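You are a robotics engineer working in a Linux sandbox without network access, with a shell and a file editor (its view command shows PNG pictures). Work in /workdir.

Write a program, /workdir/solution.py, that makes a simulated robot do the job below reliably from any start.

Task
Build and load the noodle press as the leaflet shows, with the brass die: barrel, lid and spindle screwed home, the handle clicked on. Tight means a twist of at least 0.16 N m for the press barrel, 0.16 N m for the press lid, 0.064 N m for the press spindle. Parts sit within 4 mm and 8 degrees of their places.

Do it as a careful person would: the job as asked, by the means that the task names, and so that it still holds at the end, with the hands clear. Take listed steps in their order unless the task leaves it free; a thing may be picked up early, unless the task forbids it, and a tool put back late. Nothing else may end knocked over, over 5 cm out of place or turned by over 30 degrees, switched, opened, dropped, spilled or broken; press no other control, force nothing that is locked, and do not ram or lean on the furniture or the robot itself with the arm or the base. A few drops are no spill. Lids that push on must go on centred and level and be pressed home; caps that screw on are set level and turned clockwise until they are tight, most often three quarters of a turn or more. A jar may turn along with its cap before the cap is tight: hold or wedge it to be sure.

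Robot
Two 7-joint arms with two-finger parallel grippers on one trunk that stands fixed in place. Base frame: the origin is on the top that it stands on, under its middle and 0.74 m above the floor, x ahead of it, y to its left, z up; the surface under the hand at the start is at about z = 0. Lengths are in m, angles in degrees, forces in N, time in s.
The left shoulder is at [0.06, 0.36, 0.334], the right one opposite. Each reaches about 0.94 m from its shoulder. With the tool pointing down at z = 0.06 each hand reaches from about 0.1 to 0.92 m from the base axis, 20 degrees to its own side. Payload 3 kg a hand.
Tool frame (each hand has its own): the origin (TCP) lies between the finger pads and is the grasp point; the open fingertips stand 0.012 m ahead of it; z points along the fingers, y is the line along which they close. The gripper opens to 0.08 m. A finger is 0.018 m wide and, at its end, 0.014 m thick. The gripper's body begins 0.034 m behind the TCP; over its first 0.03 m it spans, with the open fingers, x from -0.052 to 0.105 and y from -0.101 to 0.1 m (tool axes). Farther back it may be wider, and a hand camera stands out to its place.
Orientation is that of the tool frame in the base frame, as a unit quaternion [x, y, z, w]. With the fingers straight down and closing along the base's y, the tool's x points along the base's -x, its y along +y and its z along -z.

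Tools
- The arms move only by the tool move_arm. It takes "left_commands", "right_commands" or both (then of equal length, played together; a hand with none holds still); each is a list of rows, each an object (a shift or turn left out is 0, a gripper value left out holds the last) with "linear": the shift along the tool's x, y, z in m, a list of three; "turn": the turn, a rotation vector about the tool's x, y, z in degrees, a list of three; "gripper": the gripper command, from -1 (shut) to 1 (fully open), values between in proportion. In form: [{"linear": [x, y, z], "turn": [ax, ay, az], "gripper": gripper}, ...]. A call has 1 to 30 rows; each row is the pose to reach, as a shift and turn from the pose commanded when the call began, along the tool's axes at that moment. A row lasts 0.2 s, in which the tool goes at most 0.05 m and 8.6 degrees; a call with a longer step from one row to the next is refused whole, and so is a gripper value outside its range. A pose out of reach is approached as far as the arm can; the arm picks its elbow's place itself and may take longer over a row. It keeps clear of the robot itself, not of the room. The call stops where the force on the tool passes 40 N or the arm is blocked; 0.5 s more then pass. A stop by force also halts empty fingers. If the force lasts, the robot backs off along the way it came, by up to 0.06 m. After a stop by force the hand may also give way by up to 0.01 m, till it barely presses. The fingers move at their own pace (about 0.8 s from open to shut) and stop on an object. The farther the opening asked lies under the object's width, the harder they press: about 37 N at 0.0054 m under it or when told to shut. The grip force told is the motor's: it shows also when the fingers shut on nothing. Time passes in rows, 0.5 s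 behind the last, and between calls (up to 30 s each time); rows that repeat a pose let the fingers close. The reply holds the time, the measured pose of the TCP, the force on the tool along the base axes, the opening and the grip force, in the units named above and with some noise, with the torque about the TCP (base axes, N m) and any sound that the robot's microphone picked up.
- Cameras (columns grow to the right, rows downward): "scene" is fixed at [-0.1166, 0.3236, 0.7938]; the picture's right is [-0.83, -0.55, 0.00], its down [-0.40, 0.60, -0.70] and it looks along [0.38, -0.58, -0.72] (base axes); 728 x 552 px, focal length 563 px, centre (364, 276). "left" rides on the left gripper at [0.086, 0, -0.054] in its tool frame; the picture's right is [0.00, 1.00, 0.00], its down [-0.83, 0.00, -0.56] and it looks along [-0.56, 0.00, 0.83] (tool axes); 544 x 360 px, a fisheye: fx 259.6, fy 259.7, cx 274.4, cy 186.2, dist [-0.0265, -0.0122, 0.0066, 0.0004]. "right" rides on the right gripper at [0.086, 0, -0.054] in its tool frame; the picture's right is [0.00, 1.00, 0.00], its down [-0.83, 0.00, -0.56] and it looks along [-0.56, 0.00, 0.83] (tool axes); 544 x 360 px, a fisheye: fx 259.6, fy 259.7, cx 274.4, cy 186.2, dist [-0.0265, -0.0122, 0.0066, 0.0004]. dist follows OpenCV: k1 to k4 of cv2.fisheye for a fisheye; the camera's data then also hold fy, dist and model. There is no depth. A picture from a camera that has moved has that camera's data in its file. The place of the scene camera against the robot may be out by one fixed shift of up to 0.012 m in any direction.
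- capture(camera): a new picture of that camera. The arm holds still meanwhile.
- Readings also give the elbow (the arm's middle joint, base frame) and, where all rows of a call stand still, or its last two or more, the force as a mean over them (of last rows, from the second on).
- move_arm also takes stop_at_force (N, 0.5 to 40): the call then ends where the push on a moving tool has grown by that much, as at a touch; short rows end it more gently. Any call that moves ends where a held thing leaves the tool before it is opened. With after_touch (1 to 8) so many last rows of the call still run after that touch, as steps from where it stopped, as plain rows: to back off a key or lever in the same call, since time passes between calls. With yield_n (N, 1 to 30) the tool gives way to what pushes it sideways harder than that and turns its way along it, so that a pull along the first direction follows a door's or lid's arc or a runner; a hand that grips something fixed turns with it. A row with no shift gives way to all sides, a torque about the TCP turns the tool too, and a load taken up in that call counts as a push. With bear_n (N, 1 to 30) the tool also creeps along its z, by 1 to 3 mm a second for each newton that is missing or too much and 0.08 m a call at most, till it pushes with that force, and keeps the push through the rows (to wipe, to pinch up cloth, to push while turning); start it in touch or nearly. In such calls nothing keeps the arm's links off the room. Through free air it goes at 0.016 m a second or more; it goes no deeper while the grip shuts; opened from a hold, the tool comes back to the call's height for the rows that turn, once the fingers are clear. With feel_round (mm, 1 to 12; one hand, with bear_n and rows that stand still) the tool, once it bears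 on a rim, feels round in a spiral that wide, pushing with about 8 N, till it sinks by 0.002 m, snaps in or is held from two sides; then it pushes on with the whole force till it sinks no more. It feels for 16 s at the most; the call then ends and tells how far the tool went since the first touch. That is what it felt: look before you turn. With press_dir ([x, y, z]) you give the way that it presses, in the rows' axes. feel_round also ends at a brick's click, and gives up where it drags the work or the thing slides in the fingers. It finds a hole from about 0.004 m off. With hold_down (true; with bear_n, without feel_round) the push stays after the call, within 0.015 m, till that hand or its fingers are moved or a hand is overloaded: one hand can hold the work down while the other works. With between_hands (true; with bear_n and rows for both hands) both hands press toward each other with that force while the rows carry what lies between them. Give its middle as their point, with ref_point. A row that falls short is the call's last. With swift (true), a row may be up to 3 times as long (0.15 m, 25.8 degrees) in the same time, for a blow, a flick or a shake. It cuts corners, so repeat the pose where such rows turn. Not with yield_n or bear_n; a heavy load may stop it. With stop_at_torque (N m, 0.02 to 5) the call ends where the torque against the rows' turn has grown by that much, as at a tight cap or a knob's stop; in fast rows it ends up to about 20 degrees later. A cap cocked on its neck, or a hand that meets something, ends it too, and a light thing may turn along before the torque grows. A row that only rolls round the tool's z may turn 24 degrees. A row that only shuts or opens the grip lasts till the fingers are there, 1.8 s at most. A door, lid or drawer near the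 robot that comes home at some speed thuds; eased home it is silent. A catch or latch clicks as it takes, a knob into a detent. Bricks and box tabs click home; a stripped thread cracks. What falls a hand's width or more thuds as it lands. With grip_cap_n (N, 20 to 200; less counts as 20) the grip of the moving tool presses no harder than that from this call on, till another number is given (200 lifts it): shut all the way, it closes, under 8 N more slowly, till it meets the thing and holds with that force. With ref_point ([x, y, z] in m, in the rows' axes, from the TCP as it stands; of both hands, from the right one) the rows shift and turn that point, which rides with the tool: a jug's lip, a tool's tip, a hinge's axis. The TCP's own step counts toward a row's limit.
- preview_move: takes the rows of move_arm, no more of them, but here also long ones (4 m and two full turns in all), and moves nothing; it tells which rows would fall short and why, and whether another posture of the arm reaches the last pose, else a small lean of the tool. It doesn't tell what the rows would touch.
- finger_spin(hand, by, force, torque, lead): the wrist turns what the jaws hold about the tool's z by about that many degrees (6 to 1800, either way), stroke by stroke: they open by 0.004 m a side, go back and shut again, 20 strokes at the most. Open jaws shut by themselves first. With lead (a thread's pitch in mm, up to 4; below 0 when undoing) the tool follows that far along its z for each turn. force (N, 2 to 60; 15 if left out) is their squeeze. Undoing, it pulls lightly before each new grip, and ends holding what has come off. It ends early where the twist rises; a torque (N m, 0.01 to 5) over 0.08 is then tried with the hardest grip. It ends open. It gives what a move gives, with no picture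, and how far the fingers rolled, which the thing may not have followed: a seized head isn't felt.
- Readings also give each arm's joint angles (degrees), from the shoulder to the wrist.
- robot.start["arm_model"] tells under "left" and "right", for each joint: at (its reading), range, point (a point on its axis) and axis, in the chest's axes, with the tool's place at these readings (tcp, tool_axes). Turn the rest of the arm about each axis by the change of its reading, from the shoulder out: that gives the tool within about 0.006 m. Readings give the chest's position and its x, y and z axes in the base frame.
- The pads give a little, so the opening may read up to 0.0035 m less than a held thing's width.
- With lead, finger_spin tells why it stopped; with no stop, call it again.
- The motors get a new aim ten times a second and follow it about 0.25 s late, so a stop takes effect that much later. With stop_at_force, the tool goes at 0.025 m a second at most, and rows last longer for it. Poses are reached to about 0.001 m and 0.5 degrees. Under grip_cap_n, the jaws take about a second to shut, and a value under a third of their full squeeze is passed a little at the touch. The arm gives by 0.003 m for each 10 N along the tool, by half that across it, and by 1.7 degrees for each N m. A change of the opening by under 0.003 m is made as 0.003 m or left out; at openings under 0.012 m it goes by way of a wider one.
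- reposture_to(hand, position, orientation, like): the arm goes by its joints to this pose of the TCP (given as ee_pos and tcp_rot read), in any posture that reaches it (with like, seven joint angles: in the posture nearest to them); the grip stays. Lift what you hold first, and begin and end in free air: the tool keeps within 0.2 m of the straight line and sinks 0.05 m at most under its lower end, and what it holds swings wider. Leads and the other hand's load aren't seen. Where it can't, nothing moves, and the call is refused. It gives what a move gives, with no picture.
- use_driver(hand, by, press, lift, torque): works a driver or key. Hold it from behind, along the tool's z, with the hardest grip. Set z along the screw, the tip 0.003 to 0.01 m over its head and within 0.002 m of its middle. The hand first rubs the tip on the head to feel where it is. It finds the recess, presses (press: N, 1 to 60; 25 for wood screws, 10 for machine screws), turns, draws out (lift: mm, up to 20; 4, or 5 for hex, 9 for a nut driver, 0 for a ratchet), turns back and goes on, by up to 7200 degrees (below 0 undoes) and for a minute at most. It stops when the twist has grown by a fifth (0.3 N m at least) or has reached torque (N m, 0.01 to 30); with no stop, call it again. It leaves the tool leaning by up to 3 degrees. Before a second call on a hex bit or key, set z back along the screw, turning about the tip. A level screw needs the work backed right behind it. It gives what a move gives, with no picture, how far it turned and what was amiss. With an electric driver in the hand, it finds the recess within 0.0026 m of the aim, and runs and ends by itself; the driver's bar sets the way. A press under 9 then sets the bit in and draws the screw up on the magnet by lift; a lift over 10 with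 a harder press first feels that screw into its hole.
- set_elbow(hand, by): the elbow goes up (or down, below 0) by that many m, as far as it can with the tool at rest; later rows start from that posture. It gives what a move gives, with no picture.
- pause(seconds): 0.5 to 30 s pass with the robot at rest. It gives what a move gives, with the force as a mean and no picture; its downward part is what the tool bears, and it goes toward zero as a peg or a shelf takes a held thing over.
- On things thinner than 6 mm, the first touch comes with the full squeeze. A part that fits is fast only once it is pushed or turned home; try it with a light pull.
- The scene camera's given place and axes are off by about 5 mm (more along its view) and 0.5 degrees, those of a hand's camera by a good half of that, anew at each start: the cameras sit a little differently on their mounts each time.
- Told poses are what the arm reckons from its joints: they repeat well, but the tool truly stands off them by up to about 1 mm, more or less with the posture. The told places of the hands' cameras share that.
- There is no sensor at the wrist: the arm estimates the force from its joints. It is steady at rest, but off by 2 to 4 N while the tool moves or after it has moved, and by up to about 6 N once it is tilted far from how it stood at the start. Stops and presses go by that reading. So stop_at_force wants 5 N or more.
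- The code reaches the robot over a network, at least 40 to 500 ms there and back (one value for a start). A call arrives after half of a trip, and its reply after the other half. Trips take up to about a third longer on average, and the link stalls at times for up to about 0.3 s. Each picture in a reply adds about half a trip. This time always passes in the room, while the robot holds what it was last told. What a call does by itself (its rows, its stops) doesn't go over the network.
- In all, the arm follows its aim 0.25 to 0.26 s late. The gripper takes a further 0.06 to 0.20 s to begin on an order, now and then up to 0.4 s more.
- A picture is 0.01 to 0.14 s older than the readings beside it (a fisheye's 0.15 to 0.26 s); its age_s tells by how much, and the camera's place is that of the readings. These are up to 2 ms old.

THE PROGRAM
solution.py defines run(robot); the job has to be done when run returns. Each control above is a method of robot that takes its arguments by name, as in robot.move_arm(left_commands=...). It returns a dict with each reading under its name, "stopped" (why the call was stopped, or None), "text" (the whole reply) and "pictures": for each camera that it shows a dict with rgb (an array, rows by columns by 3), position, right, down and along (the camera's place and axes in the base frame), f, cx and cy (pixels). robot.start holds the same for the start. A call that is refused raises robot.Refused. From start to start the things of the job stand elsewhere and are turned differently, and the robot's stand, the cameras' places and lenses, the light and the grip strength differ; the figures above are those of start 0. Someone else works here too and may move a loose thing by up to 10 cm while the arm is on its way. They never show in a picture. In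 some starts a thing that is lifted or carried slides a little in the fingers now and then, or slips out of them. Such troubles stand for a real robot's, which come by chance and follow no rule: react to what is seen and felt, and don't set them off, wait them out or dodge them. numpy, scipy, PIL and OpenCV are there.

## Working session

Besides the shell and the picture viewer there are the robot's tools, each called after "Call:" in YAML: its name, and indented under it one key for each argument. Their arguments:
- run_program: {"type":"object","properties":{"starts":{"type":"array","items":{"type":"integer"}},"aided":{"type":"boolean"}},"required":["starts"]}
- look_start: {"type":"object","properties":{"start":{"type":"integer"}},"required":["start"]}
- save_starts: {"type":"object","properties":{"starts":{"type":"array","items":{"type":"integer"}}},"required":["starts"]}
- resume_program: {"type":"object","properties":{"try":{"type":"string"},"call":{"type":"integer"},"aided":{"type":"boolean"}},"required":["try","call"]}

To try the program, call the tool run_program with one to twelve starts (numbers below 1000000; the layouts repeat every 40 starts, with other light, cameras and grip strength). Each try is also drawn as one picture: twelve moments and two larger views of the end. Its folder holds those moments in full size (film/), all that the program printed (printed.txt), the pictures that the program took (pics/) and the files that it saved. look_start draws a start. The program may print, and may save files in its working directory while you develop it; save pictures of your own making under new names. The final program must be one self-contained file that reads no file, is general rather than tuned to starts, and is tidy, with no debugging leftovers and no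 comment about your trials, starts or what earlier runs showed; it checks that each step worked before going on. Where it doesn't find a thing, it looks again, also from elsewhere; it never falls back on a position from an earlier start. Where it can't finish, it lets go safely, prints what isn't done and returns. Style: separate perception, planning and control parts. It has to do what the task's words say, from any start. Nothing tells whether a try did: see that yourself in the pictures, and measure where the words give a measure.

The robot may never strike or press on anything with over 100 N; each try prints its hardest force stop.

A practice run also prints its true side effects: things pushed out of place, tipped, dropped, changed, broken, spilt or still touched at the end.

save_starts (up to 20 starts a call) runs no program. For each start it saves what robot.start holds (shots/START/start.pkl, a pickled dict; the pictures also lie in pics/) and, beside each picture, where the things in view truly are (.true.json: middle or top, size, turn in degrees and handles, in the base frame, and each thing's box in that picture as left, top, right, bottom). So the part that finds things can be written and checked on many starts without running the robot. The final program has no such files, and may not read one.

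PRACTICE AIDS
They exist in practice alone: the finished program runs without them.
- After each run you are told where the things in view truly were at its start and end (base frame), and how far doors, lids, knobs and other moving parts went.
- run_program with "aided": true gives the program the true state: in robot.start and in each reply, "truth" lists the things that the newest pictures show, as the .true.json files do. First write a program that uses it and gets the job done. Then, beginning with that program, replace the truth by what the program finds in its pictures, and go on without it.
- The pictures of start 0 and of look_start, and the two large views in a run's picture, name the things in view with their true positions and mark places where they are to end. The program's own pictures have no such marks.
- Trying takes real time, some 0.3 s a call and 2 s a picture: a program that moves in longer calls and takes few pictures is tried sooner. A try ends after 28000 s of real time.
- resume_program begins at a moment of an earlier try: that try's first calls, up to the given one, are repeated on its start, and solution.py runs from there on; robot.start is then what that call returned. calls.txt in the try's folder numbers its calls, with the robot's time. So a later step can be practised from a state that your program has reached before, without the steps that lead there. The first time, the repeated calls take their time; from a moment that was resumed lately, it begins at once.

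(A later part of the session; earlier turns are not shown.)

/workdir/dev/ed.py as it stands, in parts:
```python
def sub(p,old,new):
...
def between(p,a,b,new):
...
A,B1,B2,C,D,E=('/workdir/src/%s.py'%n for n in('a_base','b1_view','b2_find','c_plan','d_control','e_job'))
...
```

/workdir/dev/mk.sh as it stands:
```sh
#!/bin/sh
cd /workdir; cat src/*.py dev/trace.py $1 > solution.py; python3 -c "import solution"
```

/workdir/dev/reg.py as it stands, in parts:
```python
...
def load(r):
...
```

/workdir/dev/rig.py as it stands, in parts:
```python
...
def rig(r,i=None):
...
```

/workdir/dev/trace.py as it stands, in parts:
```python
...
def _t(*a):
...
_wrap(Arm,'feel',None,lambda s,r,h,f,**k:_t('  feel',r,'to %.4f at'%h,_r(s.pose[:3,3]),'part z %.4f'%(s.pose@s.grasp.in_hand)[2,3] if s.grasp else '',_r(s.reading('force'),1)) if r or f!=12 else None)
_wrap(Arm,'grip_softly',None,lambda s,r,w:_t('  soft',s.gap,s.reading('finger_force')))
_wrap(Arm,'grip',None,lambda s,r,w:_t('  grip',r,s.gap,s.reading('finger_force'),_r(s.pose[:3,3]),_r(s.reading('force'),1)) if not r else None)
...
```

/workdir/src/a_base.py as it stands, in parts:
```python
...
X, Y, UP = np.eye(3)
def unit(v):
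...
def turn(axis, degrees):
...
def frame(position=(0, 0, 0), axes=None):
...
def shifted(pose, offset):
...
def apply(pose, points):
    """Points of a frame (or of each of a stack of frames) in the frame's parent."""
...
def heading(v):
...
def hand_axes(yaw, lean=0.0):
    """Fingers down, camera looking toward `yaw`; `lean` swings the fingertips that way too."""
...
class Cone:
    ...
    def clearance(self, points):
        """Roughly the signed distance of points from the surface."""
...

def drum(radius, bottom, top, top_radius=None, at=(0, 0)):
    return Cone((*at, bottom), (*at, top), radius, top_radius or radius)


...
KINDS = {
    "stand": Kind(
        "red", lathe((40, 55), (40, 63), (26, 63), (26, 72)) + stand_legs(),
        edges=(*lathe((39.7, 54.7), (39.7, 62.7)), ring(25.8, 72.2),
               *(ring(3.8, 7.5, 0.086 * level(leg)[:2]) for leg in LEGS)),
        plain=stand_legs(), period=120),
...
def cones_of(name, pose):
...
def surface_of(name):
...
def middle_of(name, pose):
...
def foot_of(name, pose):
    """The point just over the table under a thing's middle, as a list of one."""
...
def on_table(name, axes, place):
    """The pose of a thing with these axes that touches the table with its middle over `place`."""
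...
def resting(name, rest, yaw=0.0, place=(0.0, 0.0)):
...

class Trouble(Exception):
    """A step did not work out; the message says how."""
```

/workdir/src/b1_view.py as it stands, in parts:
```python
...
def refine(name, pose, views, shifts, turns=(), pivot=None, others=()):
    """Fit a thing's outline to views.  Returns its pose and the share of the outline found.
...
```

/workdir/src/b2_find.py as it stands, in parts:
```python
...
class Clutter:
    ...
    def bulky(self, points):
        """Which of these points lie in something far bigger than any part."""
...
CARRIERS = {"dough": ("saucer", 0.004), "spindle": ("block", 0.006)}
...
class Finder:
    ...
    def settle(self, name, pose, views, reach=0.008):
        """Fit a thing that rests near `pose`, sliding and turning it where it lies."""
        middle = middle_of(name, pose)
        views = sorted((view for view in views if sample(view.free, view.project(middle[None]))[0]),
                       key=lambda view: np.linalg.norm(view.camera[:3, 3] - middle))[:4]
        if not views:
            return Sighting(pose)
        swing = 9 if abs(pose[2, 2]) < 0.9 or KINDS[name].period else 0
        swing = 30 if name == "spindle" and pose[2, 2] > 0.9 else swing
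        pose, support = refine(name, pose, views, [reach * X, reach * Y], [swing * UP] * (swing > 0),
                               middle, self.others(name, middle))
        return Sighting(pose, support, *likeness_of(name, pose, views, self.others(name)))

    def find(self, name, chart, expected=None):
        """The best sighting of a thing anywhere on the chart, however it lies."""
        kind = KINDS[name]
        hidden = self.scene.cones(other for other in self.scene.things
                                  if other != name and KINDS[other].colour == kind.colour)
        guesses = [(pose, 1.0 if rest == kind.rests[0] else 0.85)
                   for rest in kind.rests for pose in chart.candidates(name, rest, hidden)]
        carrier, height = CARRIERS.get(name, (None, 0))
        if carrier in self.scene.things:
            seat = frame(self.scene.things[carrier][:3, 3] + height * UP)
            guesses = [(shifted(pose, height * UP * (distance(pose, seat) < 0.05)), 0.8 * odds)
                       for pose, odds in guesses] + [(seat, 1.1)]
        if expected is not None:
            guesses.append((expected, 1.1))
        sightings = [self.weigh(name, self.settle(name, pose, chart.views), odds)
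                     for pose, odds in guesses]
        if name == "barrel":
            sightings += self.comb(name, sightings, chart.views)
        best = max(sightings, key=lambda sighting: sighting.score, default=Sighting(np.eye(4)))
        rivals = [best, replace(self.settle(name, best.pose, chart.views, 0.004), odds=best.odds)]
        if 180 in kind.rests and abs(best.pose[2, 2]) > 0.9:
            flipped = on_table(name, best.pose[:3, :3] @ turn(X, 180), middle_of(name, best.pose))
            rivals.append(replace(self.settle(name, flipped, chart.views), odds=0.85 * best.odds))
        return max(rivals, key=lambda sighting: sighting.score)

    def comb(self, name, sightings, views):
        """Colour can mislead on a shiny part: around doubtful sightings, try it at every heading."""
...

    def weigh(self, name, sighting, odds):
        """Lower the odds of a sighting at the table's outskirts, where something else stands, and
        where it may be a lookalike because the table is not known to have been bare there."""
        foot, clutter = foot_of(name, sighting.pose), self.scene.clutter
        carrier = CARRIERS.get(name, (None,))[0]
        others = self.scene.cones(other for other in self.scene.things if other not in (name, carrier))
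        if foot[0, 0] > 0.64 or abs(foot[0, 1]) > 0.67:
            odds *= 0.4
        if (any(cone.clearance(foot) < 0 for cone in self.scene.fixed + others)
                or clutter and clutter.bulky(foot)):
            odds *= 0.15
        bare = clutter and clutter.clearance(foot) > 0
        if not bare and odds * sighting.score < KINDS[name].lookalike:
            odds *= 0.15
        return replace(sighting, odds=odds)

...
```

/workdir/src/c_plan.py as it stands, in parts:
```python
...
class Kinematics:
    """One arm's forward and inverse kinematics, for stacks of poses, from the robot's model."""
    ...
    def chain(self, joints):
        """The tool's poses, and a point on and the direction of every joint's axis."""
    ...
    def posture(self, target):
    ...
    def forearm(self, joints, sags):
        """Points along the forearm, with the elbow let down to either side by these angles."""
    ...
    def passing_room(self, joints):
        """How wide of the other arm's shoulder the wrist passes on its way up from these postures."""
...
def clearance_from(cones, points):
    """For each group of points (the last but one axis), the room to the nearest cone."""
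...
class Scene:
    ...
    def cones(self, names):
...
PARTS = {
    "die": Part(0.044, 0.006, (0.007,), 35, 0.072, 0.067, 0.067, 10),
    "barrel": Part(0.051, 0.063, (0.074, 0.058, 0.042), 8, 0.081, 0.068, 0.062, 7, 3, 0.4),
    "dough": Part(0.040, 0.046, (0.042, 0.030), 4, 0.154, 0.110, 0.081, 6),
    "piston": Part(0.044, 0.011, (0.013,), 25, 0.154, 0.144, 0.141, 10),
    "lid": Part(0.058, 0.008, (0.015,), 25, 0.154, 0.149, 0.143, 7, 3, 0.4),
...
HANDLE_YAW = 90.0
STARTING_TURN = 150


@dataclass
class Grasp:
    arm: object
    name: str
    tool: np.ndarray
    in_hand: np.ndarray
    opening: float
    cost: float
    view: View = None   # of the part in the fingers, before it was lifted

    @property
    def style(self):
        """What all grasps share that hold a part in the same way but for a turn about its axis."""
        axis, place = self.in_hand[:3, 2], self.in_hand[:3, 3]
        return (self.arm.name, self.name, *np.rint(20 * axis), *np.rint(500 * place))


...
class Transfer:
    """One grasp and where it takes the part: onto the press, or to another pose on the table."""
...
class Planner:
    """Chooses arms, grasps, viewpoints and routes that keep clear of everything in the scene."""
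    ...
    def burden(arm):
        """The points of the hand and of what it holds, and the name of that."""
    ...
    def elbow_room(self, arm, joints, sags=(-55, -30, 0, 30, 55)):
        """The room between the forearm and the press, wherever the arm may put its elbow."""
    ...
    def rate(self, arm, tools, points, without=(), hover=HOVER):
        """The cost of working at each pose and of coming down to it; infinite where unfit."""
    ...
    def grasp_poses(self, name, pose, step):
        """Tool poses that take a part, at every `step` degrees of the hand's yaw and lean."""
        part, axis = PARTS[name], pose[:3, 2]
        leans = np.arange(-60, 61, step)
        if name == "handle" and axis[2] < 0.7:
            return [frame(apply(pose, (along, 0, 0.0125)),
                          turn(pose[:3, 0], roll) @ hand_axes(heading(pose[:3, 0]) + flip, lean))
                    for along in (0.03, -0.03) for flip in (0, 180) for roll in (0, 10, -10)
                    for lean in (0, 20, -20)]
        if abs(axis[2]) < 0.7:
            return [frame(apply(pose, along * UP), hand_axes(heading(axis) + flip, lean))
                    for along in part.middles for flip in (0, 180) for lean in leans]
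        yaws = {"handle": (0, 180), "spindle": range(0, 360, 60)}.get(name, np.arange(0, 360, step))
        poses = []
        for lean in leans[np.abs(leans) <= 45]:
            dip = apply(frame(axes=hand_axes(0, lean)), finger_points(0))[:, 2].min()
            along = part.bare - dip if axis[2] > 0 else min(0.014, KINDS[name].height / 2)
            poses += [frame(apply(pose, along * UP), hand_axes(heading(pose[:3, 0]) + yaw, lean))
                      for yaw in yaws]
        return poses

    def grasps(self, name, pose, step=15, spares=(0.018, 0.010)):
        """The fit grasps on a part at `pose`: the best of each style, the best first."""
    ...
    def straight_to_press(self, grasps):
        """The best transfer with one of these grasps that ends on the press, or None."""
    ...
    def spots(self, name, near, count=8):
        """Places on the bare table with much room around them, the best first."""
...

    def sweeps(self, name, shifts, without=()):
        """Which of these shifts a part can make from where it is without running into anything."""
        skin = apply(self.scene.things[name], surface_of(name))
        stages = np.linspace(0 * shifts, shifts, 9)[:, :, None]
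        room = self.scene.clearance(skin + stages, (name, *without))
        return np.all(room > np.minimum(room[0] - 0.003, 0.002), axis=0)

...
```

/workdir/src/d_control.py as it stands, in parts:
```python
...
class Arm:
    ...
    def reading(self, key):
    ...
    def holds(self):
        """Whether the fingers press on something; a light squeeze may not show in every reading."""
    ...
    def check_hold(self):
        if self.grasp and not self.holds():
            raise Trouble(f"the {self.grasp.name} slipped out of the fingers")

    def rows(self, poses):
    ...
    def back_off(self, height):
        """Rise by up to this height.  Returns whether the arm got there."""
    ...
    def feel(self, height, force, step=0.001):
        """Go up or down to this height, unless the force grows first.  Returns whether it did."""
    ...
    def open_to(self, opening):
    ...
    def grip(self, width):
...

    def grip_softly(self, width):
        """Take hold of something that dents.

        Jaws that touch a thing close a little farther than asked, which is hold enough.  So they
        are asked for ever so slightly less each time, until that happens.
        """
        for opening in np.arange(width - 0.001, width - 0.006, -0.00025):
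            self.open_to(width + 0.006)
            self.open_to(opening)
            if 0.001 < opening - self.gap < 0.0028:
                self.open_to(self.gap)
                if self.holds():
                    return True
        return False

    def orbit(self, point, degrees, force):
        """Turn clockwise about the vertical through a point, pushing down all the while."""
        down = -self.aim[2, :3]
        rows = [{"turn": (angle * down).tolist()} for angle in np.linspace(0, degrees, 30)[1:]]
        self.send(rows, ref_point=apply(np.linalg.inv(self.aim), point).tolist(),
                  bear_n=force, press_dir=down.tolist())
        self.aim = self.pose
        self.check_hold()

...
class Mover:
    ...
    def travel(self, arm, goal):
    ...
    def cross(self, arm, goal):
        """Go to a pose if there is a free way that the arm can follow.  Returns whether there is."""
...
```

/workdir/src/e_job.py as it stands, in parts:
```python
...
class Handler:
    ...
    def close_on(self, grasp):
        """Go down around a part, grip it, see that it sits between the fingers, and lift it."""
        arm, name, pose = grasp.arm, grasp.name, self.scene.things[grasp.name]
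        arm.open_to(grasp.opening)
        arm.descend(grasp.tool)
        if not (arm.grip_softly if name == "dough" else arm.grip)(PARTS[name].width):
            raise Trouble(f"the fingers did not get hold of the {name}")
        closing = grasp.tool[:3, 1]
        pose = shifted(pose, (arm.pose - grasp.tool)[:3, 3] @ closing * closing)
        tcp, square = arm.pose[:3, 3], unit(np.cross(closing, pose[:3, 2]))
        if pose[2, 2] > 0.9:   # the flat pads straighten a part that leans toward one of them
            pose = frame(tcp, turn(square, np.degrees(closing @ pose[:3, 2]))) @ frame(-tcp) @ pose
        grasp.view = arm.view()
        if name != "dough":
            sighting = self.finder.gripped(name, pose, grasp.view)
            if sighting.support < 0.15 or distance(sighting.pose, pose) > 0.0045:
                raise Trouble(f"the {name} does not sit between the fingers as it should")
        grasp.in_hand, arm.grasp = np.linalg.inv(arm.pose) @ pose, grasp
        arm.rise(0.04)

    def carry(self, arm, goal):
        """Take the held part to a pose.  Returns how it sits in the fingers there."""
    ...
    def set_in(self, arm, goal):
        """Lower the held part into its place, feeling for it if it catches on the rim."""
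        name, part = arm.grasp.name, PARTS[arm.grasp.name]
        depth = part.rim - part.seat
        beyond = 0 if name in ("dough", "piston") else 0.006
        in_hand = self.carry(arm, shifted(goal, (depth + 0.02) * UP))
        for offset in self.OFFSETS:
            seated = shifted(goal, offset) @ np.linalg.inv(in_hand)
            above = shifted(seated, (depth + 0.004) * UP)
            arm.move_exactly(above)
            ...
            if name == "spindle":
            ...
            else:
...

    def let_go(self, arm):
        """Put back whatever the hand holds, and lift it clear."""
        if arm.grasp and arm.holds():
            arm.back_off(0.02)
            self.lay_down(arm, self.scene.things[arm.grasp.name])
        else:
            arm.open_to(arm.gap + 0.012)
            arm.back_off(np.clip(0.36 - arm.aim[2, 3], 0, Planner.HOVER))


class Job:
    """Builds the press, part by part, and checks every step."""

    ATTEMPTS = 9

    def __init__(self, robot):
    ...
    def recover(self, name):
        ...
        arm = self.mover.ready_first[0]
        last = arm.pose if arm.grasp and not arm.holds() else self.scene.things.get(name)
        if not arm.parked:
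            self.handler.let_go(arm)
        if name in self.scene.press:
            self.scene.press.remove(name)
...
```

View /workdir/v/a.png

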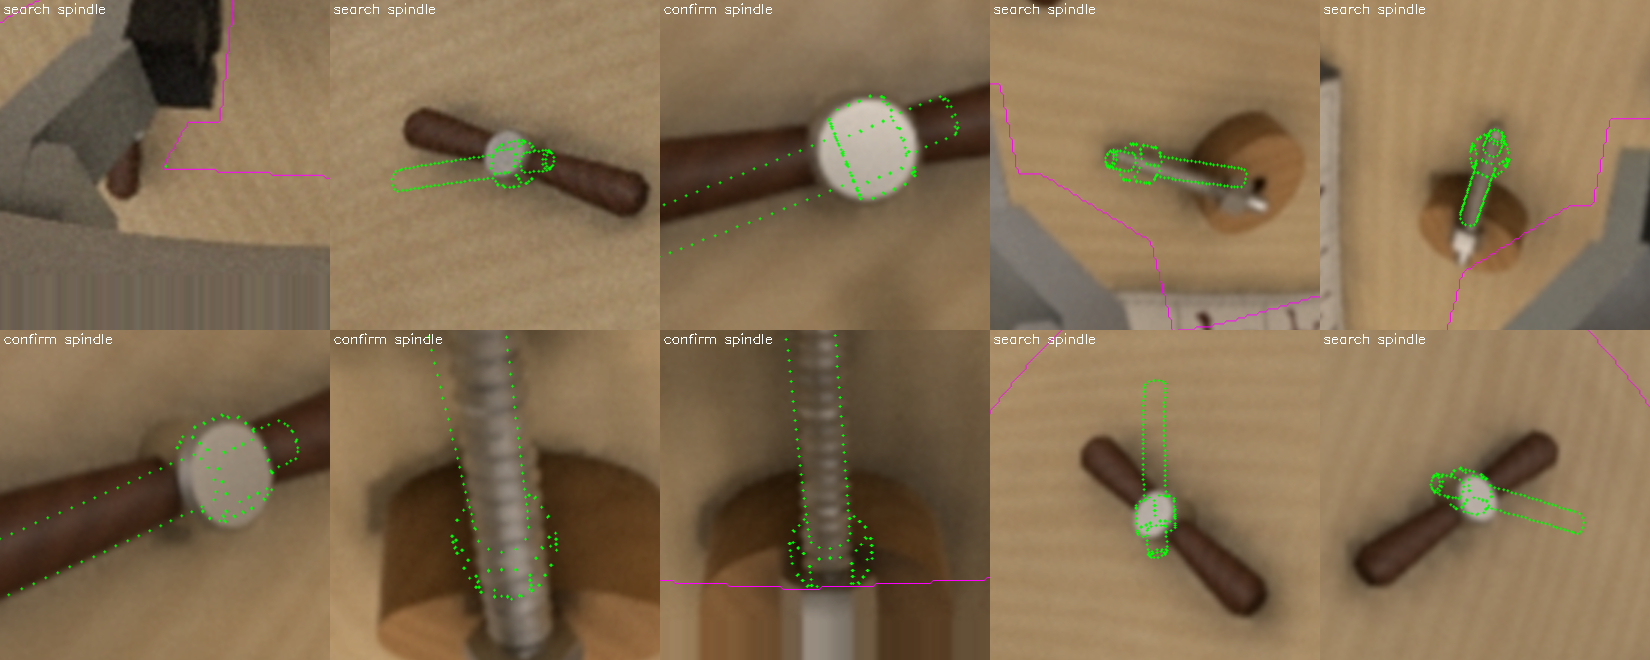

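```bash
cd /workdir && cat > dev/x_look.py <<'E'
def run(robot):
    print(robot.start['stopped']); s=robot.start
    print({k:s[k] for k in s if k.endswith(('elbow','angles','ee_pos'))})
    for c in ('scene','left','right'): robot.capture(camera=c)
E
dev/mk.sh dev/x_look.py
```

```text
(no output)
```

Call:
resume_program:
  try: "050_start13"
  call: 355
  aided: true

```text
start 13: the program ran to its end; ended at 808 s after 3 calls; force stops 1, the hardest at 43 N; side effects: np lid is still touched; picture: runs/055_start13/film.png
truly, at the start (base frame, m): brass vermicelli die middle [0.286, 0.091, 0.007], turned 99.0 degrees; rice dough roll middle [0.394, 0.238, 0.034], turned 93.0 degrees; press piston middle [0.442, 0.075, 0.012], turned 166.0 degrees; press barrel middle [0.411, -0.113, 0.027], turned 33.0 degrees; press lid middle [0.224, -0.275, 0.019], turned -35.0 degrees; press spindle middle [0.442, -0.246, 0.056], turned -66.0 degrees; press handle middle [0.249, -0.407, 0.012], turned 57.0 degrees; leaflet middle [0.656, -0.12, 0.133], turned -95.0 degrees; spindle block middle [0.442, -0.246, 0.015], turned 114.0 degrees
truly, at the end (base frame, m): press barrel middle [0.31, -0.06, 0.108], turned -165.0 degrees; press lid middle [0.31, -0.06, 0.162], turned 38.0 degrees; press spindle middle [0.445, -0.222, 0.028], turned -87.0 degrees; press handle middle [0.307, -0.448, 0.012], turned 56.0 degrees; spindle block middle [0.446, -0.172, 0.015], turned 115.0 degrees; leaflet middle [0.656, -0.12, 0.133], turned -95.0 degrees
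stopped in row 13 (right hand): the arm was blocked (forearm on something outside); the commanded pose is now the measured one
{'left_ee_pos': [-0.0485, 0.9269, 0.3587], 'left_joint angles': [-0.1, -30.0, -89.8, 110.1, -29.9, 69.9, -44.9], 'left_elbow': [-0.0979, 0.442, 0.608], 'right_ee_pos': [0.4438, -0.2694, 0.0245], 'right_joint angles': [85.4, 40.7, -51.9, 147.9, 41.4, 22.8, -93.8], 'right_elbow': [0.1441, -0.1209, 0.54]}
```

```bash
cd /workdir && ls runs/055_start13/pics | head; cp runs/055_start13/pics/*_scene.png v/a.png 2>/dev/null || cp $(ls runs/055_start13/pics/*_scene.png | tail -1) v/a.png; sed -n '1,/^class Scene/p' src/c_plan.py
```

```text
402_scene.json
402_scene.png
403_left.json
403_left.png
404_right.json
404_right.png

# =============================================================================================
# Planning
# =============================================================================================

class Kinematics:
    """One arm's forward and inverse kinematics, for stacks of poses, from the robot's model."""

    def __init__(self, start, name):
        model, chest = start["arm_model"][name], np.array(start["chest position"])
        self.side = 1 if name == "left" else -1
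        self.at, self.limits = np.array(model["at"]), np.array(model["range"])
        self.points = np.array(model["point"]) + chest
        self.axes = unit(np.array(model["axis"]))
        self.tool = frame(np.array(model["tcp"]) + chest,
                          Rotation.from_matrix(np.array(model["tool_axes"]).T).as_matrix())
        self.shoulder = self.points[0]
        across = self.shoulder * (1, -1, 1)
        self.other_shoulder = Cone(tuple(across - 0.148 * Y), tuple(across + 0.148 * Y), 0.08, 0.08)

    def chain(self, joints):
        """The tool's poses, and a point on and the direction of every joint's axis."""
        pose = np.tile(np.eye(4), (len(joints), 1, 1))
        points, axes = [], []
        for angle, point, axis in zip((joints - self.at).T, self.points, self.axes):
            points.append(pose[:, :3, :3] @ point + pose[:, :3, 3])
            axes.append(pose[:, :3, :3] @ axis)
            step = np.tile(np.eye(4), (len(joints), 1, 1))
            step[:, :3, :3] = turn(angle[:, None] * axis, 1.0)
            step[:, :3, 3] = point - step[:, :3, :3] @ point
            pose = pose @ step
        return pose @ self.tool, np.stack(points, 1), np.stack(axes, 1)

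    def tools(self, joints):
        return self.chain(np.asarray(joints))[0]

    def solve(self, targets):
        """Joint angles with the elbow up, and how far (degrees) they keep from their limits.

        The margin is below zero where a target is out of reach.
        """
        bearing = heading(targets[:, :3, 3] - self.shoulder)
        yaw = heading(np.cross(targets[:, :3, 1], UP))
        joints = np.tile([0.0, 10.0, 0.0, 125.0, 0.0, 45.0, 0.0], (len(targets), 1))
        joints[:, 0] = -self.side * bearing
        middle = self.limits[6].mean()
        joints[:, 6] = middle + wrap(self.side * (yaw - bearing) - middle)
        for _ in range(22):
            tool, points, axes = self.chain(joints)
            twist = targets[:, :3, :3] @ np.swapaxes(tool[:, :3, :3], 1, 2)
            error = np.hstack([targets[:, :3, 3] - tool[:, :3, 3],
                               0.2 * Rotation.from_matrix(twist).as_rotvec()])
            levers = np.cross(axes, tool[:, None, :3, 3] - points)
            jacobian = np.concatenate([levers, 0.2 * axes], axis=2)
            drift = np.zeros_like(joints)
            drift[:, 2] = -0.5 * np.radians(joints[:, 2])
            gram = np.swapaxes(jacobian, 1, 2) @ jacobian + 1e-5 * np.eye(6)
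            wanted = error - np.einsum("nji,nj->ni", jacobian, drift)
            step = drift + (jacobian @ np.linalg.solve(gram, wanted[..., None]))[..., 0]
            joints = np.clip(joints + np.clip(np.degrees(step), -20, 20), *self.limits.T)
        margin = np.minimum(joints - self.limits[:, 0], self.limits[:, 1] - joints)
        margin[:, 3] = np.minimum(3 * margin[:, 3], joints[:, 3] - 40)
        return joints, np.where(np.linalg.norm(error, axis=1) < 1e-3, margin.min(axis=1), -1.0)

    def posture(self, target):
        return self.solve(target[None])[0][0]

    def links(self, joints):
        """Points along the upper arm, the forearm and the wrist."""
        tool, points, _ = self.chain(joints)
        wrist = tool[:, :3, 3] - 0.207 * tool[:, :3, 2]
        shoulder, elbow, forearm_end = points[:, 0], points[:, 3], points[:, 5]
        along = [shoulder + t * (elbow - shoulder) for t in (0, 0.33, 0.67, 1)]
        along += [elbow + t * (forearm_end - elbow) for t in (0.25, 0.5, 0.75, 1)]
        return np.stack(along + [wrist], 1)

    def forearm(self, joints, sags):
        """Points along the forearm, with the elbow let down to either side by these angles."""
        shoulder, elbow, wrist = np.moveaxis(self.chain(joints)[1][:, [0, 3, 5]], 1, 0)
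        spans = [np.einsum("nij,nj->ni", turn(unit(wrist - shoulder), sag), elbow - wrist)
                 for sag in sags]
        return np.stack([wrist + t * span for span in spans for t in np.linspace(0.2, 1, 5)], 1)

    def passing_room(self, joints):
        """How wide of the other arm's shoulder the wrist passes on its way up from these postures."""
        wrist = self.links(joints)[:, -2:]
        wrist[..., 2] = self.shoulder[2]
        return self.other_shoulder.clearance(wrist).min(axis=1)


HAND_BODY = np.vstack([
    box_points((-0.018, 0.018), np.linspace(-0.1, 0.1, 15), (-0.034,)),
    box_points((-0.009, 0, 0.009), (-0.014, 0, 0.014), (-0.034,)),
    box_points((-0.023, 0.023), np.linspace(-0.102, 0.102, 9), (-0.06, -0.11)),
    box_points((0.0,), (-0.102, 0.102), (-0.034, -0.06, -0.085, -0.14)),
    box_points((-0.053, -0.035), (-0.018, 0, 0.018), (-0.043, -0.063, -0.083)),
    box_points((0.075,), (-0.017, 0, 0.017), (-0.058, -0.08)),
    box_points((0.094,), (-0.017, 0, 0.017), (-0.047, -0.083)),
    box_points((0.109,), (-0.017, 0, 0.017), (-0.068,)),
    box_points((0.04, 0.058), (-0.008, 0.008), (-0.075,)),
    drum(0.046, -0.19, -0.11).surface(rings=3, around=10),
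])
LINK_RADIUS = 0.065
CAMERA_PLACE, CAMERA_SIGHT = np.array([0.086, 0, -0.054]), np.array([-0.56, 0, 0.83])


def finger_points(opening):
    """Points on the outside of both fingers, in the tool's frame."""
    finger = np.vstack([box_points((-0.009, 0, 0.009), (0.0, 0.014), (FINGERTIP, 0.0)),
                        box_points((-0.011, 0.011), (0.021, 0.027), (-0.014, -0.024))])
    finger[:, 1] += opening / 2
    return np.vstack([finger, finger * (1, -1, 1)])


def hand_points(opening):
    return np.vstack([HAND_BODY, finger_points(opening)])


def clearance_from(cones, points):
    """For each group of points (the last but one axis), the room to the nearest cone."""
    room = np.full(points.shape[:-2], 0.2)
    low, high = points.reshape(-1, 3).min(axis=0), points.reshape(-1, 3).max(axis=0)
    for cone in cones:
        reach = max(cone.start_radius, cone.end_radius) + 0.1
        ends = np.array([cone.start, cone.end])
        if np.all(ends.max(axis=0) + reach > low) and np.all(ends.min(axis=0) - reach < high):
            room = np.minimum(room, cone.clearance(points).min(axis=-1))
    return room


class Scene:
```

View /workdir/v/a.png

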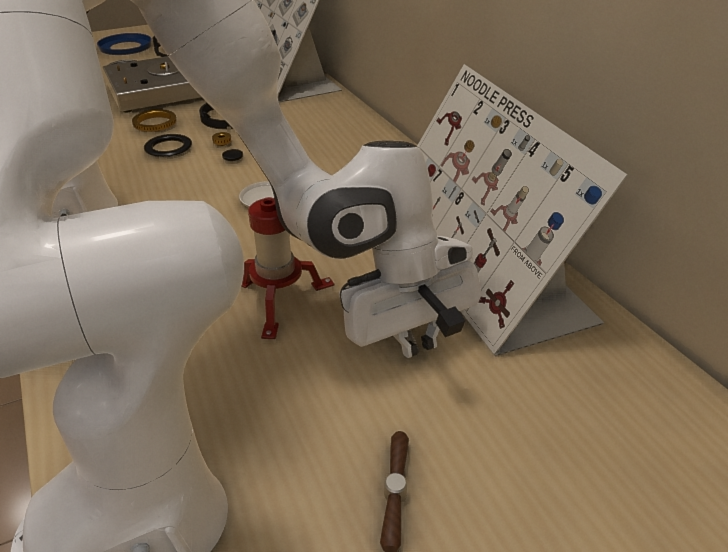

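```bash
cd /workdir && cat > dev/s6.py <<'E'
from rig import *
sc,pl=rig('050:13',59); R=pl.arms[1]; K=R.kinematics
q=np.array([[85.4, 40.7, -51.9, 147.9, 41.4, 22.8, -93.8]])
tool,P,A=K.chain(q); print(np.round(tool[0],3)); print('wrist',P[0,5],'axis6',A[0,5],'elbow',P[0,3],'p4',P[0,4],A[0,4])
press=sc.cones(sc.press)
print('room now',pl.elbow_room(R,q,(0,)), 'planned',K.posture(tool[0]).round(), [ (s,pl.elbow_room(R,K.posture(tool[0])[None],(s,)).round(3)) for s in (-55,-30,0,30,55)])
for s in (-.08,0,.08):
  for b in (0,.06,.12): print(s,b,clearance_from(press,(P[0,5]+s*A[0,5]-b*unit(P[0,5]-P[0,3]))[None,None]).round(3))
for a in pl.arms:
    K=a.kinematics; print(a.name,K.at,np.round(K.axes,2).tolist(),np.round(K.points,3).tolist())
E
python3 dev/s6.py
```

```text
[[ 0.013 -1.     0.006  0.444]
 [-0.939 -0.014 -0.345 -0.27 ]
 [ 0.345 -0.001 -0.939  0.025]
 [ 0.     0.     0.     1.   ]]
wrist [ 0.3547 -0.1941  0.2169] axis6 [ 0.0532  0.9375 -0.3439] elbow [ 0.1442 -0.1216  0.5405] p4 [ 0.3547 -0.1941  0.2169] [ 0.3925 -0.3364 -0.856 ]
room now [0.0681] planned [ 15.  20.  -0. 147. -49.  26. -29.] [(-55, array([0.116])), (-30, array([0.125])), (0, array([0.125])), (30, array([0.125])), (55, array([0.125]))]
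-0.08 0 [0.2]
-0.08 0.06 [0.2]
-0.08 0.12 [0.2]
0 0 [0.2]
0 0.06 [0.134]
0 0.12 [0.2]
0.08 0 [0.051]
0.08 0.06 [0.07]
0.08 0.12 [0.112]
left [31.65 24.87  4.24 83.01 -1.9  72.2  36.14] [[0.0, 0.0, -1.0], [0.52, 0.85, 0.0], [-0.36, 0.22, -0.91], [0.58, 0.81, -0.03], [-0.77, 0.56, 0.31], [0.59, 0.81, 0.0], [0.0, -0.0, 1.0]] [[0.06, 0.36, 0.334], [0.06, 0.36, 0.334], [0.173, 0.29, 0.621], [0.234, 0.246, 0.586], [0.551, 0.018, 0.547], [0.551, 0.018, 0.547], [0.622, -0.034, 0.44]]
right [-15.3  -14.36   0.98 144.72   0.3   49.62 -14.57] [[0.0, 0.0, 1.0], [0.26, 0.96, 0.0], [-0.24, 0.07, 0.97], [0.25, 0.97, -0.0], [0.74, -0.19, -0.65], [0.25, 0.97, -0.0], [0.0, -0.0, -1.0]] [[0.06, -0.36, 0.334], [0.06, -0.36, 0.334], [-0.016, -0.34, 0.64], [0.062, -0.359, 0.661], [0.397, -0.446, 0.475], [0.397, -0.446, 0.475], [0.482, -0.468, 0.368]]
```

```bash
cd /workdir && cat > dev/s6.py <<'E'
from rig import *
import glob,pickle
rows=[]
for r in sorted(glob.glob('runs/04[689]_start*')+glob.glob('runs/050_start*')):
    k=int(r.split('start')[1]); st=pickle.load(open('shots/%d/start.pkl'%(k%20),'rb')); Ks={n:Kinematics(st,n) for n in('left','right')}
    for i,e in enumerate(pickle.load(open(r+'/log.pkl','rb'))):
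        if 'stand' not in e['things']: continue
        K=Ks[e['arm']]; q=e['joints'][None]; tool,P,A=K.chain(q); qp=K.posture(tool[0])[None]; _,Pp,Ap=K.chain(qp)
        press=[c for n in e['mounted'] for c in cones_of(n,e['things'][n])]
        def room(P,A):
            w,el,a=P[0,5],P[0,3],A[0,5]; d=unit(el-w)
            pts=np.array([w+s*a+b*d for s,b in((.08,0),(.08,.06),(.06,.12),(0,0),(0,.2),(0,.3))])
            return min(c.clearance(pts).min() for c in press)-.055
        ax=unit(P[0,5]-P[0,0]); 
        def perp(P): v=P[0,3]-P[0,0]; return unit(v-v@ax*ax)
        sag=np.degrees(np.arctan2(np.cross(perp(Pp),perp(P))@ax,perp(Pp)@perp(P)))
        rows.append((room(P,A),room(Pp,Ap),sag,np.linalg.norm(P[0,5]-Pp[0,5]),r[5:],i,e['tag'],e['arm'],tool[0,2,3]))
rows.sort()
for x in rows[:22]: print('real %.3f plan %.3f sag %4.0f wrist moved %.3f %s %d %s %s z %.2f'%x)
s=np.abs([x[2] for x in rows]); print(len(s),np.percentile(s,[50,75,90,95,99,100]).round())
s=np.abs([x[2] for x in rows if x[-1]<.11]); print(len(s),np.percentile(s,[50,75,90,95,99,100]).round())
E
python3 dev/s6.py
```

```text
real -0.015 plan 0.017 sag  -27 wrist moved 0.031 049_start53 57 close_on handle left z 0.02
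real -0.013 plan 0.025 sag  -24 wrist moved 0.028 049_start53 56 confirm handle left z 0.08
real 0.009 plan 0.022 sag  -20 wrist moved 0.017 048_start43 49 close_on handle left z 0.02
real 0.016 plan 0.092 sag  -27 wrist moved 0.063 050_start6 44 close_on handle left z 0.02
real 0.016 plan 0.021 sag   18 wrist moved 0.018 050_start49 36 close_on lid right z 0.02
real 0.016 plan 0.022 sag   18 wrist moved 0.018 050_start9 40 close_on lid right z 0.02
real 0.018 plan 0.009 sag  -29 wrist moved 0.035 046_start16 35 close_on lid left z 0.02
real 0.019 plan 0.007 sag  -23 wrist moved 0.037 048_start57 35 close_on lid left z 0.02
real 0.020 plan 0.039 sag  -41 wrist moved 0.038 046_start3 48 close_on handle left z 0.02
real 0.020 plan 0.007 sag  -23 wrist moved 0.037 046_start17 35 close_on lid left z 0.02
real 0.021 plan 0.030 sag  -19 wrist moved 0.034 046_start16 31 close_on piston left z 0.02
real 0.023 plan 0.019 sag  -27 wrist moved 0.021 048_start0 43 close_on lid left z 0.02
real 0.028 plan 0.037 sag  -24 wrist moved 0.028 050_start8 36 close_on lid left z 0.02
real 0.029 plan 0.037 sag  -23 wrist moved 0.027 050_start48 44 close_on lid left z 0.02
real 0.030 plan 0.030 sag    2 wrist moved 0.002 046_start18 37 close_on lid right z 0.02
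real 0.033 plan 0.046 sag  -19 wrist moved 0.016 048_start43 48 confirm handle left z 0.08
real 0.033 plan 0.093 sag  -24 wrist moved 0.049 050_start6 43 confirm handle left z 0.08
real 0.035 plan 0.025 sag  -34 wrist moved 0.028 050_start6 36 close_on lid left z 0.02
real 0.038 plan 0.038 sag  -39 wrist moved 0.043 050_start13 40 close_on lid left z 0.02
real 0.040 plan 0.057 sag  -40 wrist moved 0.037 046_start3 47 confirm handle left z 0.08
real 0.043 plan 0.044 sag   -0 wrist moved 0.001 050_start49 44 confirm handle left z 0.08
real 0.045 plan 0.047 sag  -18 wrist moved 0.012 046_start17 44 close_on handle left z 0.02
1250 [ 7. 15. 22. 28. 43. 57.]
382 [13. 20. 25. 31. 45. 57.]
```

```bash
cd /workdir && rm -rf src_050 && cp -r src src_050 && cat dev/ed.py && python3 - <<'E'
exec(open('/workdir/dev/ed.py').read())
# A: forearm with bulge
between(C,'    def forearm(self, joints, sags):','    def passing_room(', '''    def forearm(self, joints, sags):
        """Points along the forearm and in the bulge at the left of its end, with the elbow let down
        to either side by these angles."""
        tool, points, _ = self.chain(joints)
        shoulder, elbow, wrist, along = points[:, 0], points[:, 3], points[:, 5], tool[:, :3, 2]
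        found = []
        for sag in sags:
            span = np.einsum("nij,nj->ni", turn(unit(wrist - shoulder), sag), elbow - wrist)
            aside = unit(np.cross(along, span))
            end = tool[:, :3, 3] - 0.207 * along + 0.088 * np.cross(aside, along)
            found += [end + t * span for t in np.linspace(0, 1, 6)]
            found += [end + t * span + 0.06 * aside for t in (0, 0.2)]
        return np.stack(found, 1)

''')
E
cat > dev/s7.py <<'E'
from rig import *
sc,pl=rig('050:13',59); R=pl.arms[1]; K=R.kinematics
q=np.array([[85.4, 40.7, -51.9, 147.9, 41.4, 22.8, -93.8]])
tool,P,A=K.chain(q); print(P[0,5],K.forearm(q,(0,))[0,[0,6]], pl.elbow_room(R,q,(0,)))
qp=K.posture(tool[0])[None]; print([ (s,pl.elbow_room(R,qp,(s,)).round(3)) for s in (-70,-55,-30,0,30,55,70)])
Pp=K.chain(qp)[1]; ax=unit(P[0,5]-P[0,0])
def perp(P): v=P[0,3]-P[0,0]; return unit(v-v@ax*ax)
print(np.degrees(np.arctan2(np.cross(perp(Pp),perp(P))@ax,perp(Pp)@perp(P))))
for s in (-55,-30,30,55): print(s,K.forearm(qp,(s,))[0,[0,5,6]].round(3).tolist())
print(P[0,3])
E
python3 dev/s7.py
```

```text
def sub(p,old,new):
    s=open(p).read(); assert old in s,(p,old[:60]); open(p,'w').write(s.replace(old,new,1))
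def suball(p,old,new):
    s=open(p).read(); assert old in s,(p,old[:60]); open(p,'w').write(s.replace(old,new))
def between(p,a,b,new):
    s=open(p).read(); i=s.index(a); j=s.index(b,i) if b else len(s); open(p,'w').write(s[:i]+new+s[j:])
A,B1,B2,C,D,E=('/workdir/src/%s.py'%n for n in('a_base','b1_view','b2_find','c_plan','d_control','e_job'))
T='/workdir/dev/trace.py'
[ 0.3547 -0.1941  0.2169] [[ 0.3564 -0.2155  0.2247]
 [ 0.3441 -0.1604  0.2044]] [0.0085]
[(-70, array([-0.033])), (-55, array([-0.019])), (-30, array([-0.002])), (0, array([0.125])), (30, array([0.125])), (55, array([0.125])), (70, array([0.125]))]
-41.51988964713693
-55 [[0.361, -0.168, 0.207], [0.107, 0.024, 0.437], [0.383, -0.115, 0.188]]
-30 [[0.355, -0.203, 0.22], [0.146, -0.1, 0.537], [0.351, -0.147, 0.2]]
30 [[0.407, -0.274, 0.246], [0.276, -0.466, 0.563], [0.352, -0.251, 0.238]]
55 [[0.413, -0.276, 0.247], [0.285, -0.568, 0.478], [0.356, -0.257, 0.24]]
[ 0.1442 -0.1216  0.5405]
```

```bash
cd /workdir && python3 - <<'E'
exec(open('/workdir/dev/ed.py').read())
between(C,'        tool, points, _ = self.chain(joints)\n        shoulder, elbow, wrist, along','            end = tool', '''        tool, points, axes = self.chain(joints)
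        shoulder, elbow, wrist, along = points[:, 0], points[:, 3], points[:, 5], tool[:, :3, 2]
        found = []
        for sag in sags:
            span, axis = (np.einsum("nij,nj->ni", turn(unit(wrist - shoulder), sag), each)
                          for each in (elbow - wrist, self.side * axes[:, 4]))
            aside = unit(np.cross(along, axis))
''')
sub(C,"max(cone.start_radius, cone.end_radius) + 0.1\n","max(cone.start_radius, cone.end_radius) + 0.12\n")

# B: soft grip
between(D,'    def grip_softly(self, width):','    def orbit(', '''    def grip_softly(self, width, squeeze):
        """Take hold of something that dents, asking for no more than this squeeze.

        Jaws that touch a thing close a little farther than asked, which is hold enough.  So they
        are asked for ever so slightly less each time, until that happens.
        """
        for opening in np.arange(width - 0.001, width - squeeze, -0.00025):
            self.open_to(width + 0.006)
            self.open_to(opening)
            if 0.0007 < opening - self.gap < 0.0028 and self.gap < width - 0.002:
                self.open_to(self.gap)
                if self.holds():
                    return True
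        self.open_to(width + 0.006)
        return False

''')
sub(E,'''        if not (arm.grip_softly if name == "dough" else arm.grip)(PARTS[name].width):
''','''        width, squeeze = PARTS[name].width, 0.0021 + 0.0003 * len(self.planner.failures)
        if not (arm.grip_softly(width, squeeze) if name == "dough" else arm.grip(width)):
''')
sub(T,"lambda s,r,w:_t('  soft',s.gap,s.reading('finger_force'))","lambda s,r,w,q:_t('  soft',s.gap,s.reading('finger_force'),r,q)")
E
python3 dev/s7.py; grep -n "failures" src/*.py
```

```text
[ 0.3547 -0.1941  0.2169] [[ 0.3547 -0.1942  0.2169]
 [ 0.3579 -0.1379  0.1962]] [-0.008]
[(-70, array([-0.023])), (-55, array([-0.012])), (-30, array([-0.011])), (0, array([0.125])), (30, array([0.125])), (55, array([0.125])), (70, array([0.125]))]
-41.51988964713693
-55 [[0.373, -0.147, 0.2], [0.119, 0.045, 0.43], [0.411, -0.103, 0.184]]
-30 [[0.355, -0.187, 0.214], [0.147, -0.083, 0.531], [0.364, -0.131, 0.194]]
30 [[0.428, -0.28, 0.249], [0.297, -0.472, 0.566], [0.369, -0.271, 0.245]]
55 [[0.432, -0.28, 0.249], [0.304, -0.572, 0.479], [0.372, -0.274, 0.246]]
[ 0.1442 -0.1216  0.5405]
src/c_plan.py:262:        self.failures = []   # poses at which taking or shoving a part has not worked
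src/c_plan.py:266:        return sum(2 * alike(pose, failure, 0.012, 20) for failure in self.failures)
src/c_plan.py:528:        self.failures.append(best[1])
src/e_job.py:196:        self.planner.failures.append(planned)
src/e_job.py:202:            self.planner.failures.pop()
src/e_job.py:231:        width, squeeze = PARTS[name].width, 0.0021 + 0.0003 * len(self.planner.failures)
src/e_job.py:251:        self.planner.failures.clear()
```

```bash
cd /workdir && python3 - <<'E'
exec(open('/workdir/dev/ed.py').read())
sub(E,"0.0021 + 0.0003 * len","0.0023 + 0.0003 * len")
# C: spindle caught by its stub
sub(C,'''    view: View = None   # of the part in the fingers, before it was lifted
''','''    view: View = None   # of the part in the fingers, before it was lifted
    dangles: bool = False   # whether the spindle has slid down until the fingers caught its stub
''')
sub(D,'''        if self.grasp and not self.holds():
            raise Trouble(f"the {self.grasp.name} slipped out of the fingers")
''','''        grasp = self.grasp
        if grasp and not self.holds():
            raise Trouble(f"the {grasp.name} slipped out of the fingers")
        if grasp and grasp.name == "spindle" and self.gap < 0.015 and not grasp.dangles:
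            grasp.dangles, grasp.in_hand = True, grasp.in_hand @ frame(-STUB_SLIDE * UP)
            raise Trouble("the spindle has slid down between the fingers")
''')
sub(C,"STARTING_TURN = 150\n","STARTING_TURN = 150\nSTUB_SLIDE = 0.027   # how much lower the spindle hangs by its stub than by its hexagon\n")
sub(C,'''    def sweeps(self, name, shifts''','''    def way_down(self, grasp):
        """Where to lay a long part that can't be stood up again, foot first, to take it anew."""
        name, arm = grasp.name, grasp.arm
        slanted = [hand_axes(yaw, lean) @ grasp.in_hand[:3, :3]
                   for yaw in range(0, 360, 30) for lean in range(-60, 61, 15)]
        poses = np.array([on_table(name, axes, spot) for spot in self.spots(name, arm.aim[:3, 3])
                          for axes in slanted if 0 < axes[2, 2] < 0.6]).reshape(-1, 4, 4)
        tools = shifted(poses @ np.linalg.inv(grasp.in_hand), 0.002 * UP)
        costs = self.rate(arm, tools, *self.burden(arm)) if len(tools) else []
        ways = [Transfer(grasp, poses[index], resting(
                    name, KINDS[name].rests[0], heading(poses[index, :3, 2]) + 90,
                    middle_of(name, poses[index])))
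                for index in np.argsort(costs)[:16] if np.isfinite(costs[index])]
        if not ways:
            raise Trouble(f"there is no place to lay the {name} down")
        return next((way for way in ways if self.straight_to_press(
            self.grasps(name, way.rest, spares=(0.018,)))), ways[0])

    def sweeps(self, name, shifts''')
between(E,'    def let_go(self, arm):','\n\nclass Job:','''    def let_go(self, arm):
        """Put down whatever the hand holds, by feel, and lift the hand clear."""
        grasp = arm.grasp
        if grasp and arm.holds():
            arm.back_off(0.02)
            goal, beyond = self.scene.things[grasp.name], 0.0
            if grasp.name == "spindle":
                way = self.planner.way_down(grasp)
                goal, beyond, self.scene.things[grasp.name] = way.goal, 0.02, way.rest
            tool = goal @ np.linalg.inv(grasp.in_hand)
            self.mover.travel(arm, shifted(tool, 0.04 * UP))
            arm.feel(tool[2, 3] - beyond, 6, step=0.003)
        arm.open_to(arm.gap + 0.016)
        arm.back_off(np.clip(0.36 - arm.aim[2, 3], 0, Planner.HOVER))
''')
sub(E,'''        last = arm.pose if arm.grasp and not arm.holds() else self.scene.things.get(name)
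        if not arm.parked:
            self.handler.let_go(arm)
''','''        lost_at = arm.pose if arm.grasp and not arm.holds() else None
        if not arm.parked:
            self.handler.let_go(arm)
        last = self.scene.things.get(name) if lost_at is None else lost_at
''')
sub(E,'''        in_hand = self.carry(arm, shifted(goal, (depth + 0.02) * UP))
''','''        in_hand = self.carry(arm, shifted(goal, (depth + 0.02 + STUB_SLIDE * (name == "spindle")) * UP))
''')
# D: overlap and propped poses
sub(B2,'''        pose, support = refine(name, pose, views, [reach * X, reach * Y], [swing * UP] * (swing > 0),
                               middle, self.others(name, middle))
''','''        turns, pivot = [swing * UP] * (swing > 0), middle
        if propped(name, pose):
            turns.append(8 * pose[:3, 0])
            pivot = min(apply(pose, surface_of(name)), key=lambda point: point[2])
        pose, support = refine(name, pose, views, [reach * X, reach * Y], turns, pivot,
                               self.others(name, middle))
''')
sub(B2,'''            sightings += self.comb(name, sightings, chart.views)
''','''            sightings += self.comb(name, sightings, chart.views)
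        if name == "spindle":
            sightings += self.prop_up(name, sightings, chart.views)
''')
sub(B2,'''    def weigh(self, name''','''    def prop_up(self, name, sightings, views):
        """Where a long part seems to lie against something, try it with either end up on that."""
        poses = [resting(name, rest, heading(sighting.pose[:3, 0]), middle_of(name, sighting.pose))
                 for sighting in sightings if abs(sighting.pose[2, 2]) < 0.1 for rest in (60, 74, 106)]
        return [self.weigh(name, self.settle(name, pose, views, 0.015), 0.8) for pose in poses
                if clearance_from(self.others(name), apply(pose, surface_of(name))) < 0.008]

    def weigh(self, name''')
sub(B2,'''        foot, clutter = foot_of(name, sighting.pose), self.scene.clutter
        carrier = CARRIERS.get(name, (None,))[0]
        others = self.scene.cones(other for other in self.scene.things if other not in (name, carrier))
''','''        pose, clutter = sighting.pose, self.scene.clutter
        foot = foot_of(name, pose)
        spine = apply(pose, np.linspace(0.1 * UP, 0.9 * UP, 7) * KINDS[name].height)
        carrier = CARRIERS.get(name, (None,))[0] if name == "dough" or pose[2, 2] > 0.9 else None
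        others = self.scene.cones(other for other in self.scene.things if other not in (name, carrier))
''')
sub(B2,'''        if (any(cone.clearance(foot) < 0 for cone in self.scene.fixed + others)
                or clutter and clutter.bulky(foot)):
''','''        if (clearance_from(self.scene.fixed + others, spine) < -0.003
                or clutter and clutter.bulky(foot)):
''')
# clearance_from is needed by perception too
s=open(C).read(); i=s.index('def clearance_from('); j=s.index('class Scene:'); fn=s[i:j]; open(C,'w').write(s[:i]+s[j:])
sub(A,'def drum(',fn+'def drum(')
sub(A,'class Trouble(','''def propped(name, pose):
    """Whether this is the spindle lying with one end up on something."""
    return name == "spindle" and 0.12 < abs(pose[2, 2]) < 0.9


class Trouble(''')
sub(C,'''            return [frame(apply(pose, along * UP), hand_axes(heading(axis) + flip, lean))
                    for along in part.middles for flip in (0, 180) for lean in leans]
''','''            return [frame(apply(pose, along * UP) + lift * UP, hand_axes(heading(axis) + flip, lean))
                    for along in part.middles for flip in (0, 180) for lean in leans
                    for lift in {0, 0.008 * propped(name, pose)}]
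''')
E
python3 dev/s5.py 050:13 spindle 47,48 50,51 55 56 57,58 60,61 65,66
```

```text
47,48 score 0.24 support 0.42 fill 0.76 apart 0.97 odds 0.80 tilt 63 ([-192.0, -145.0, 0.0], 61)
50,51 score 0.44 support 0.62 fill 0.94 apart 0.98 odds 0.80 tilt 64 ([-2.0, 2.0, -1.0], 61)
55 score 0.41 support 0.57 fill 0.92 apart 0.99 odds 0.80 tilt 63 ([1.0, 2.0, -0.0], 61)
56 score 0.31 support 0.48 fill 0.82 apart 0.99 odds 0.80 tilt 61 ([0.0, 3.0, 2.0], 61)
57,58 score 0.16 support 0.28 fill 0.73 apart 0.98 odds 0.80 tilt 78 ([-170.0, -225.0, -12.0], 62)
60,61 score 0.25 support 0.50 fill 0.92 apart 0.82 odds 0.80 tilt 61 ([1.0, -1.0, 1.0], 61)
65,66 score 0.27 support 0.51 fill 0.94 apart 0.84 odds 0.80 tilt 62 ([1.0, -0.0, 1.0], 61)
```

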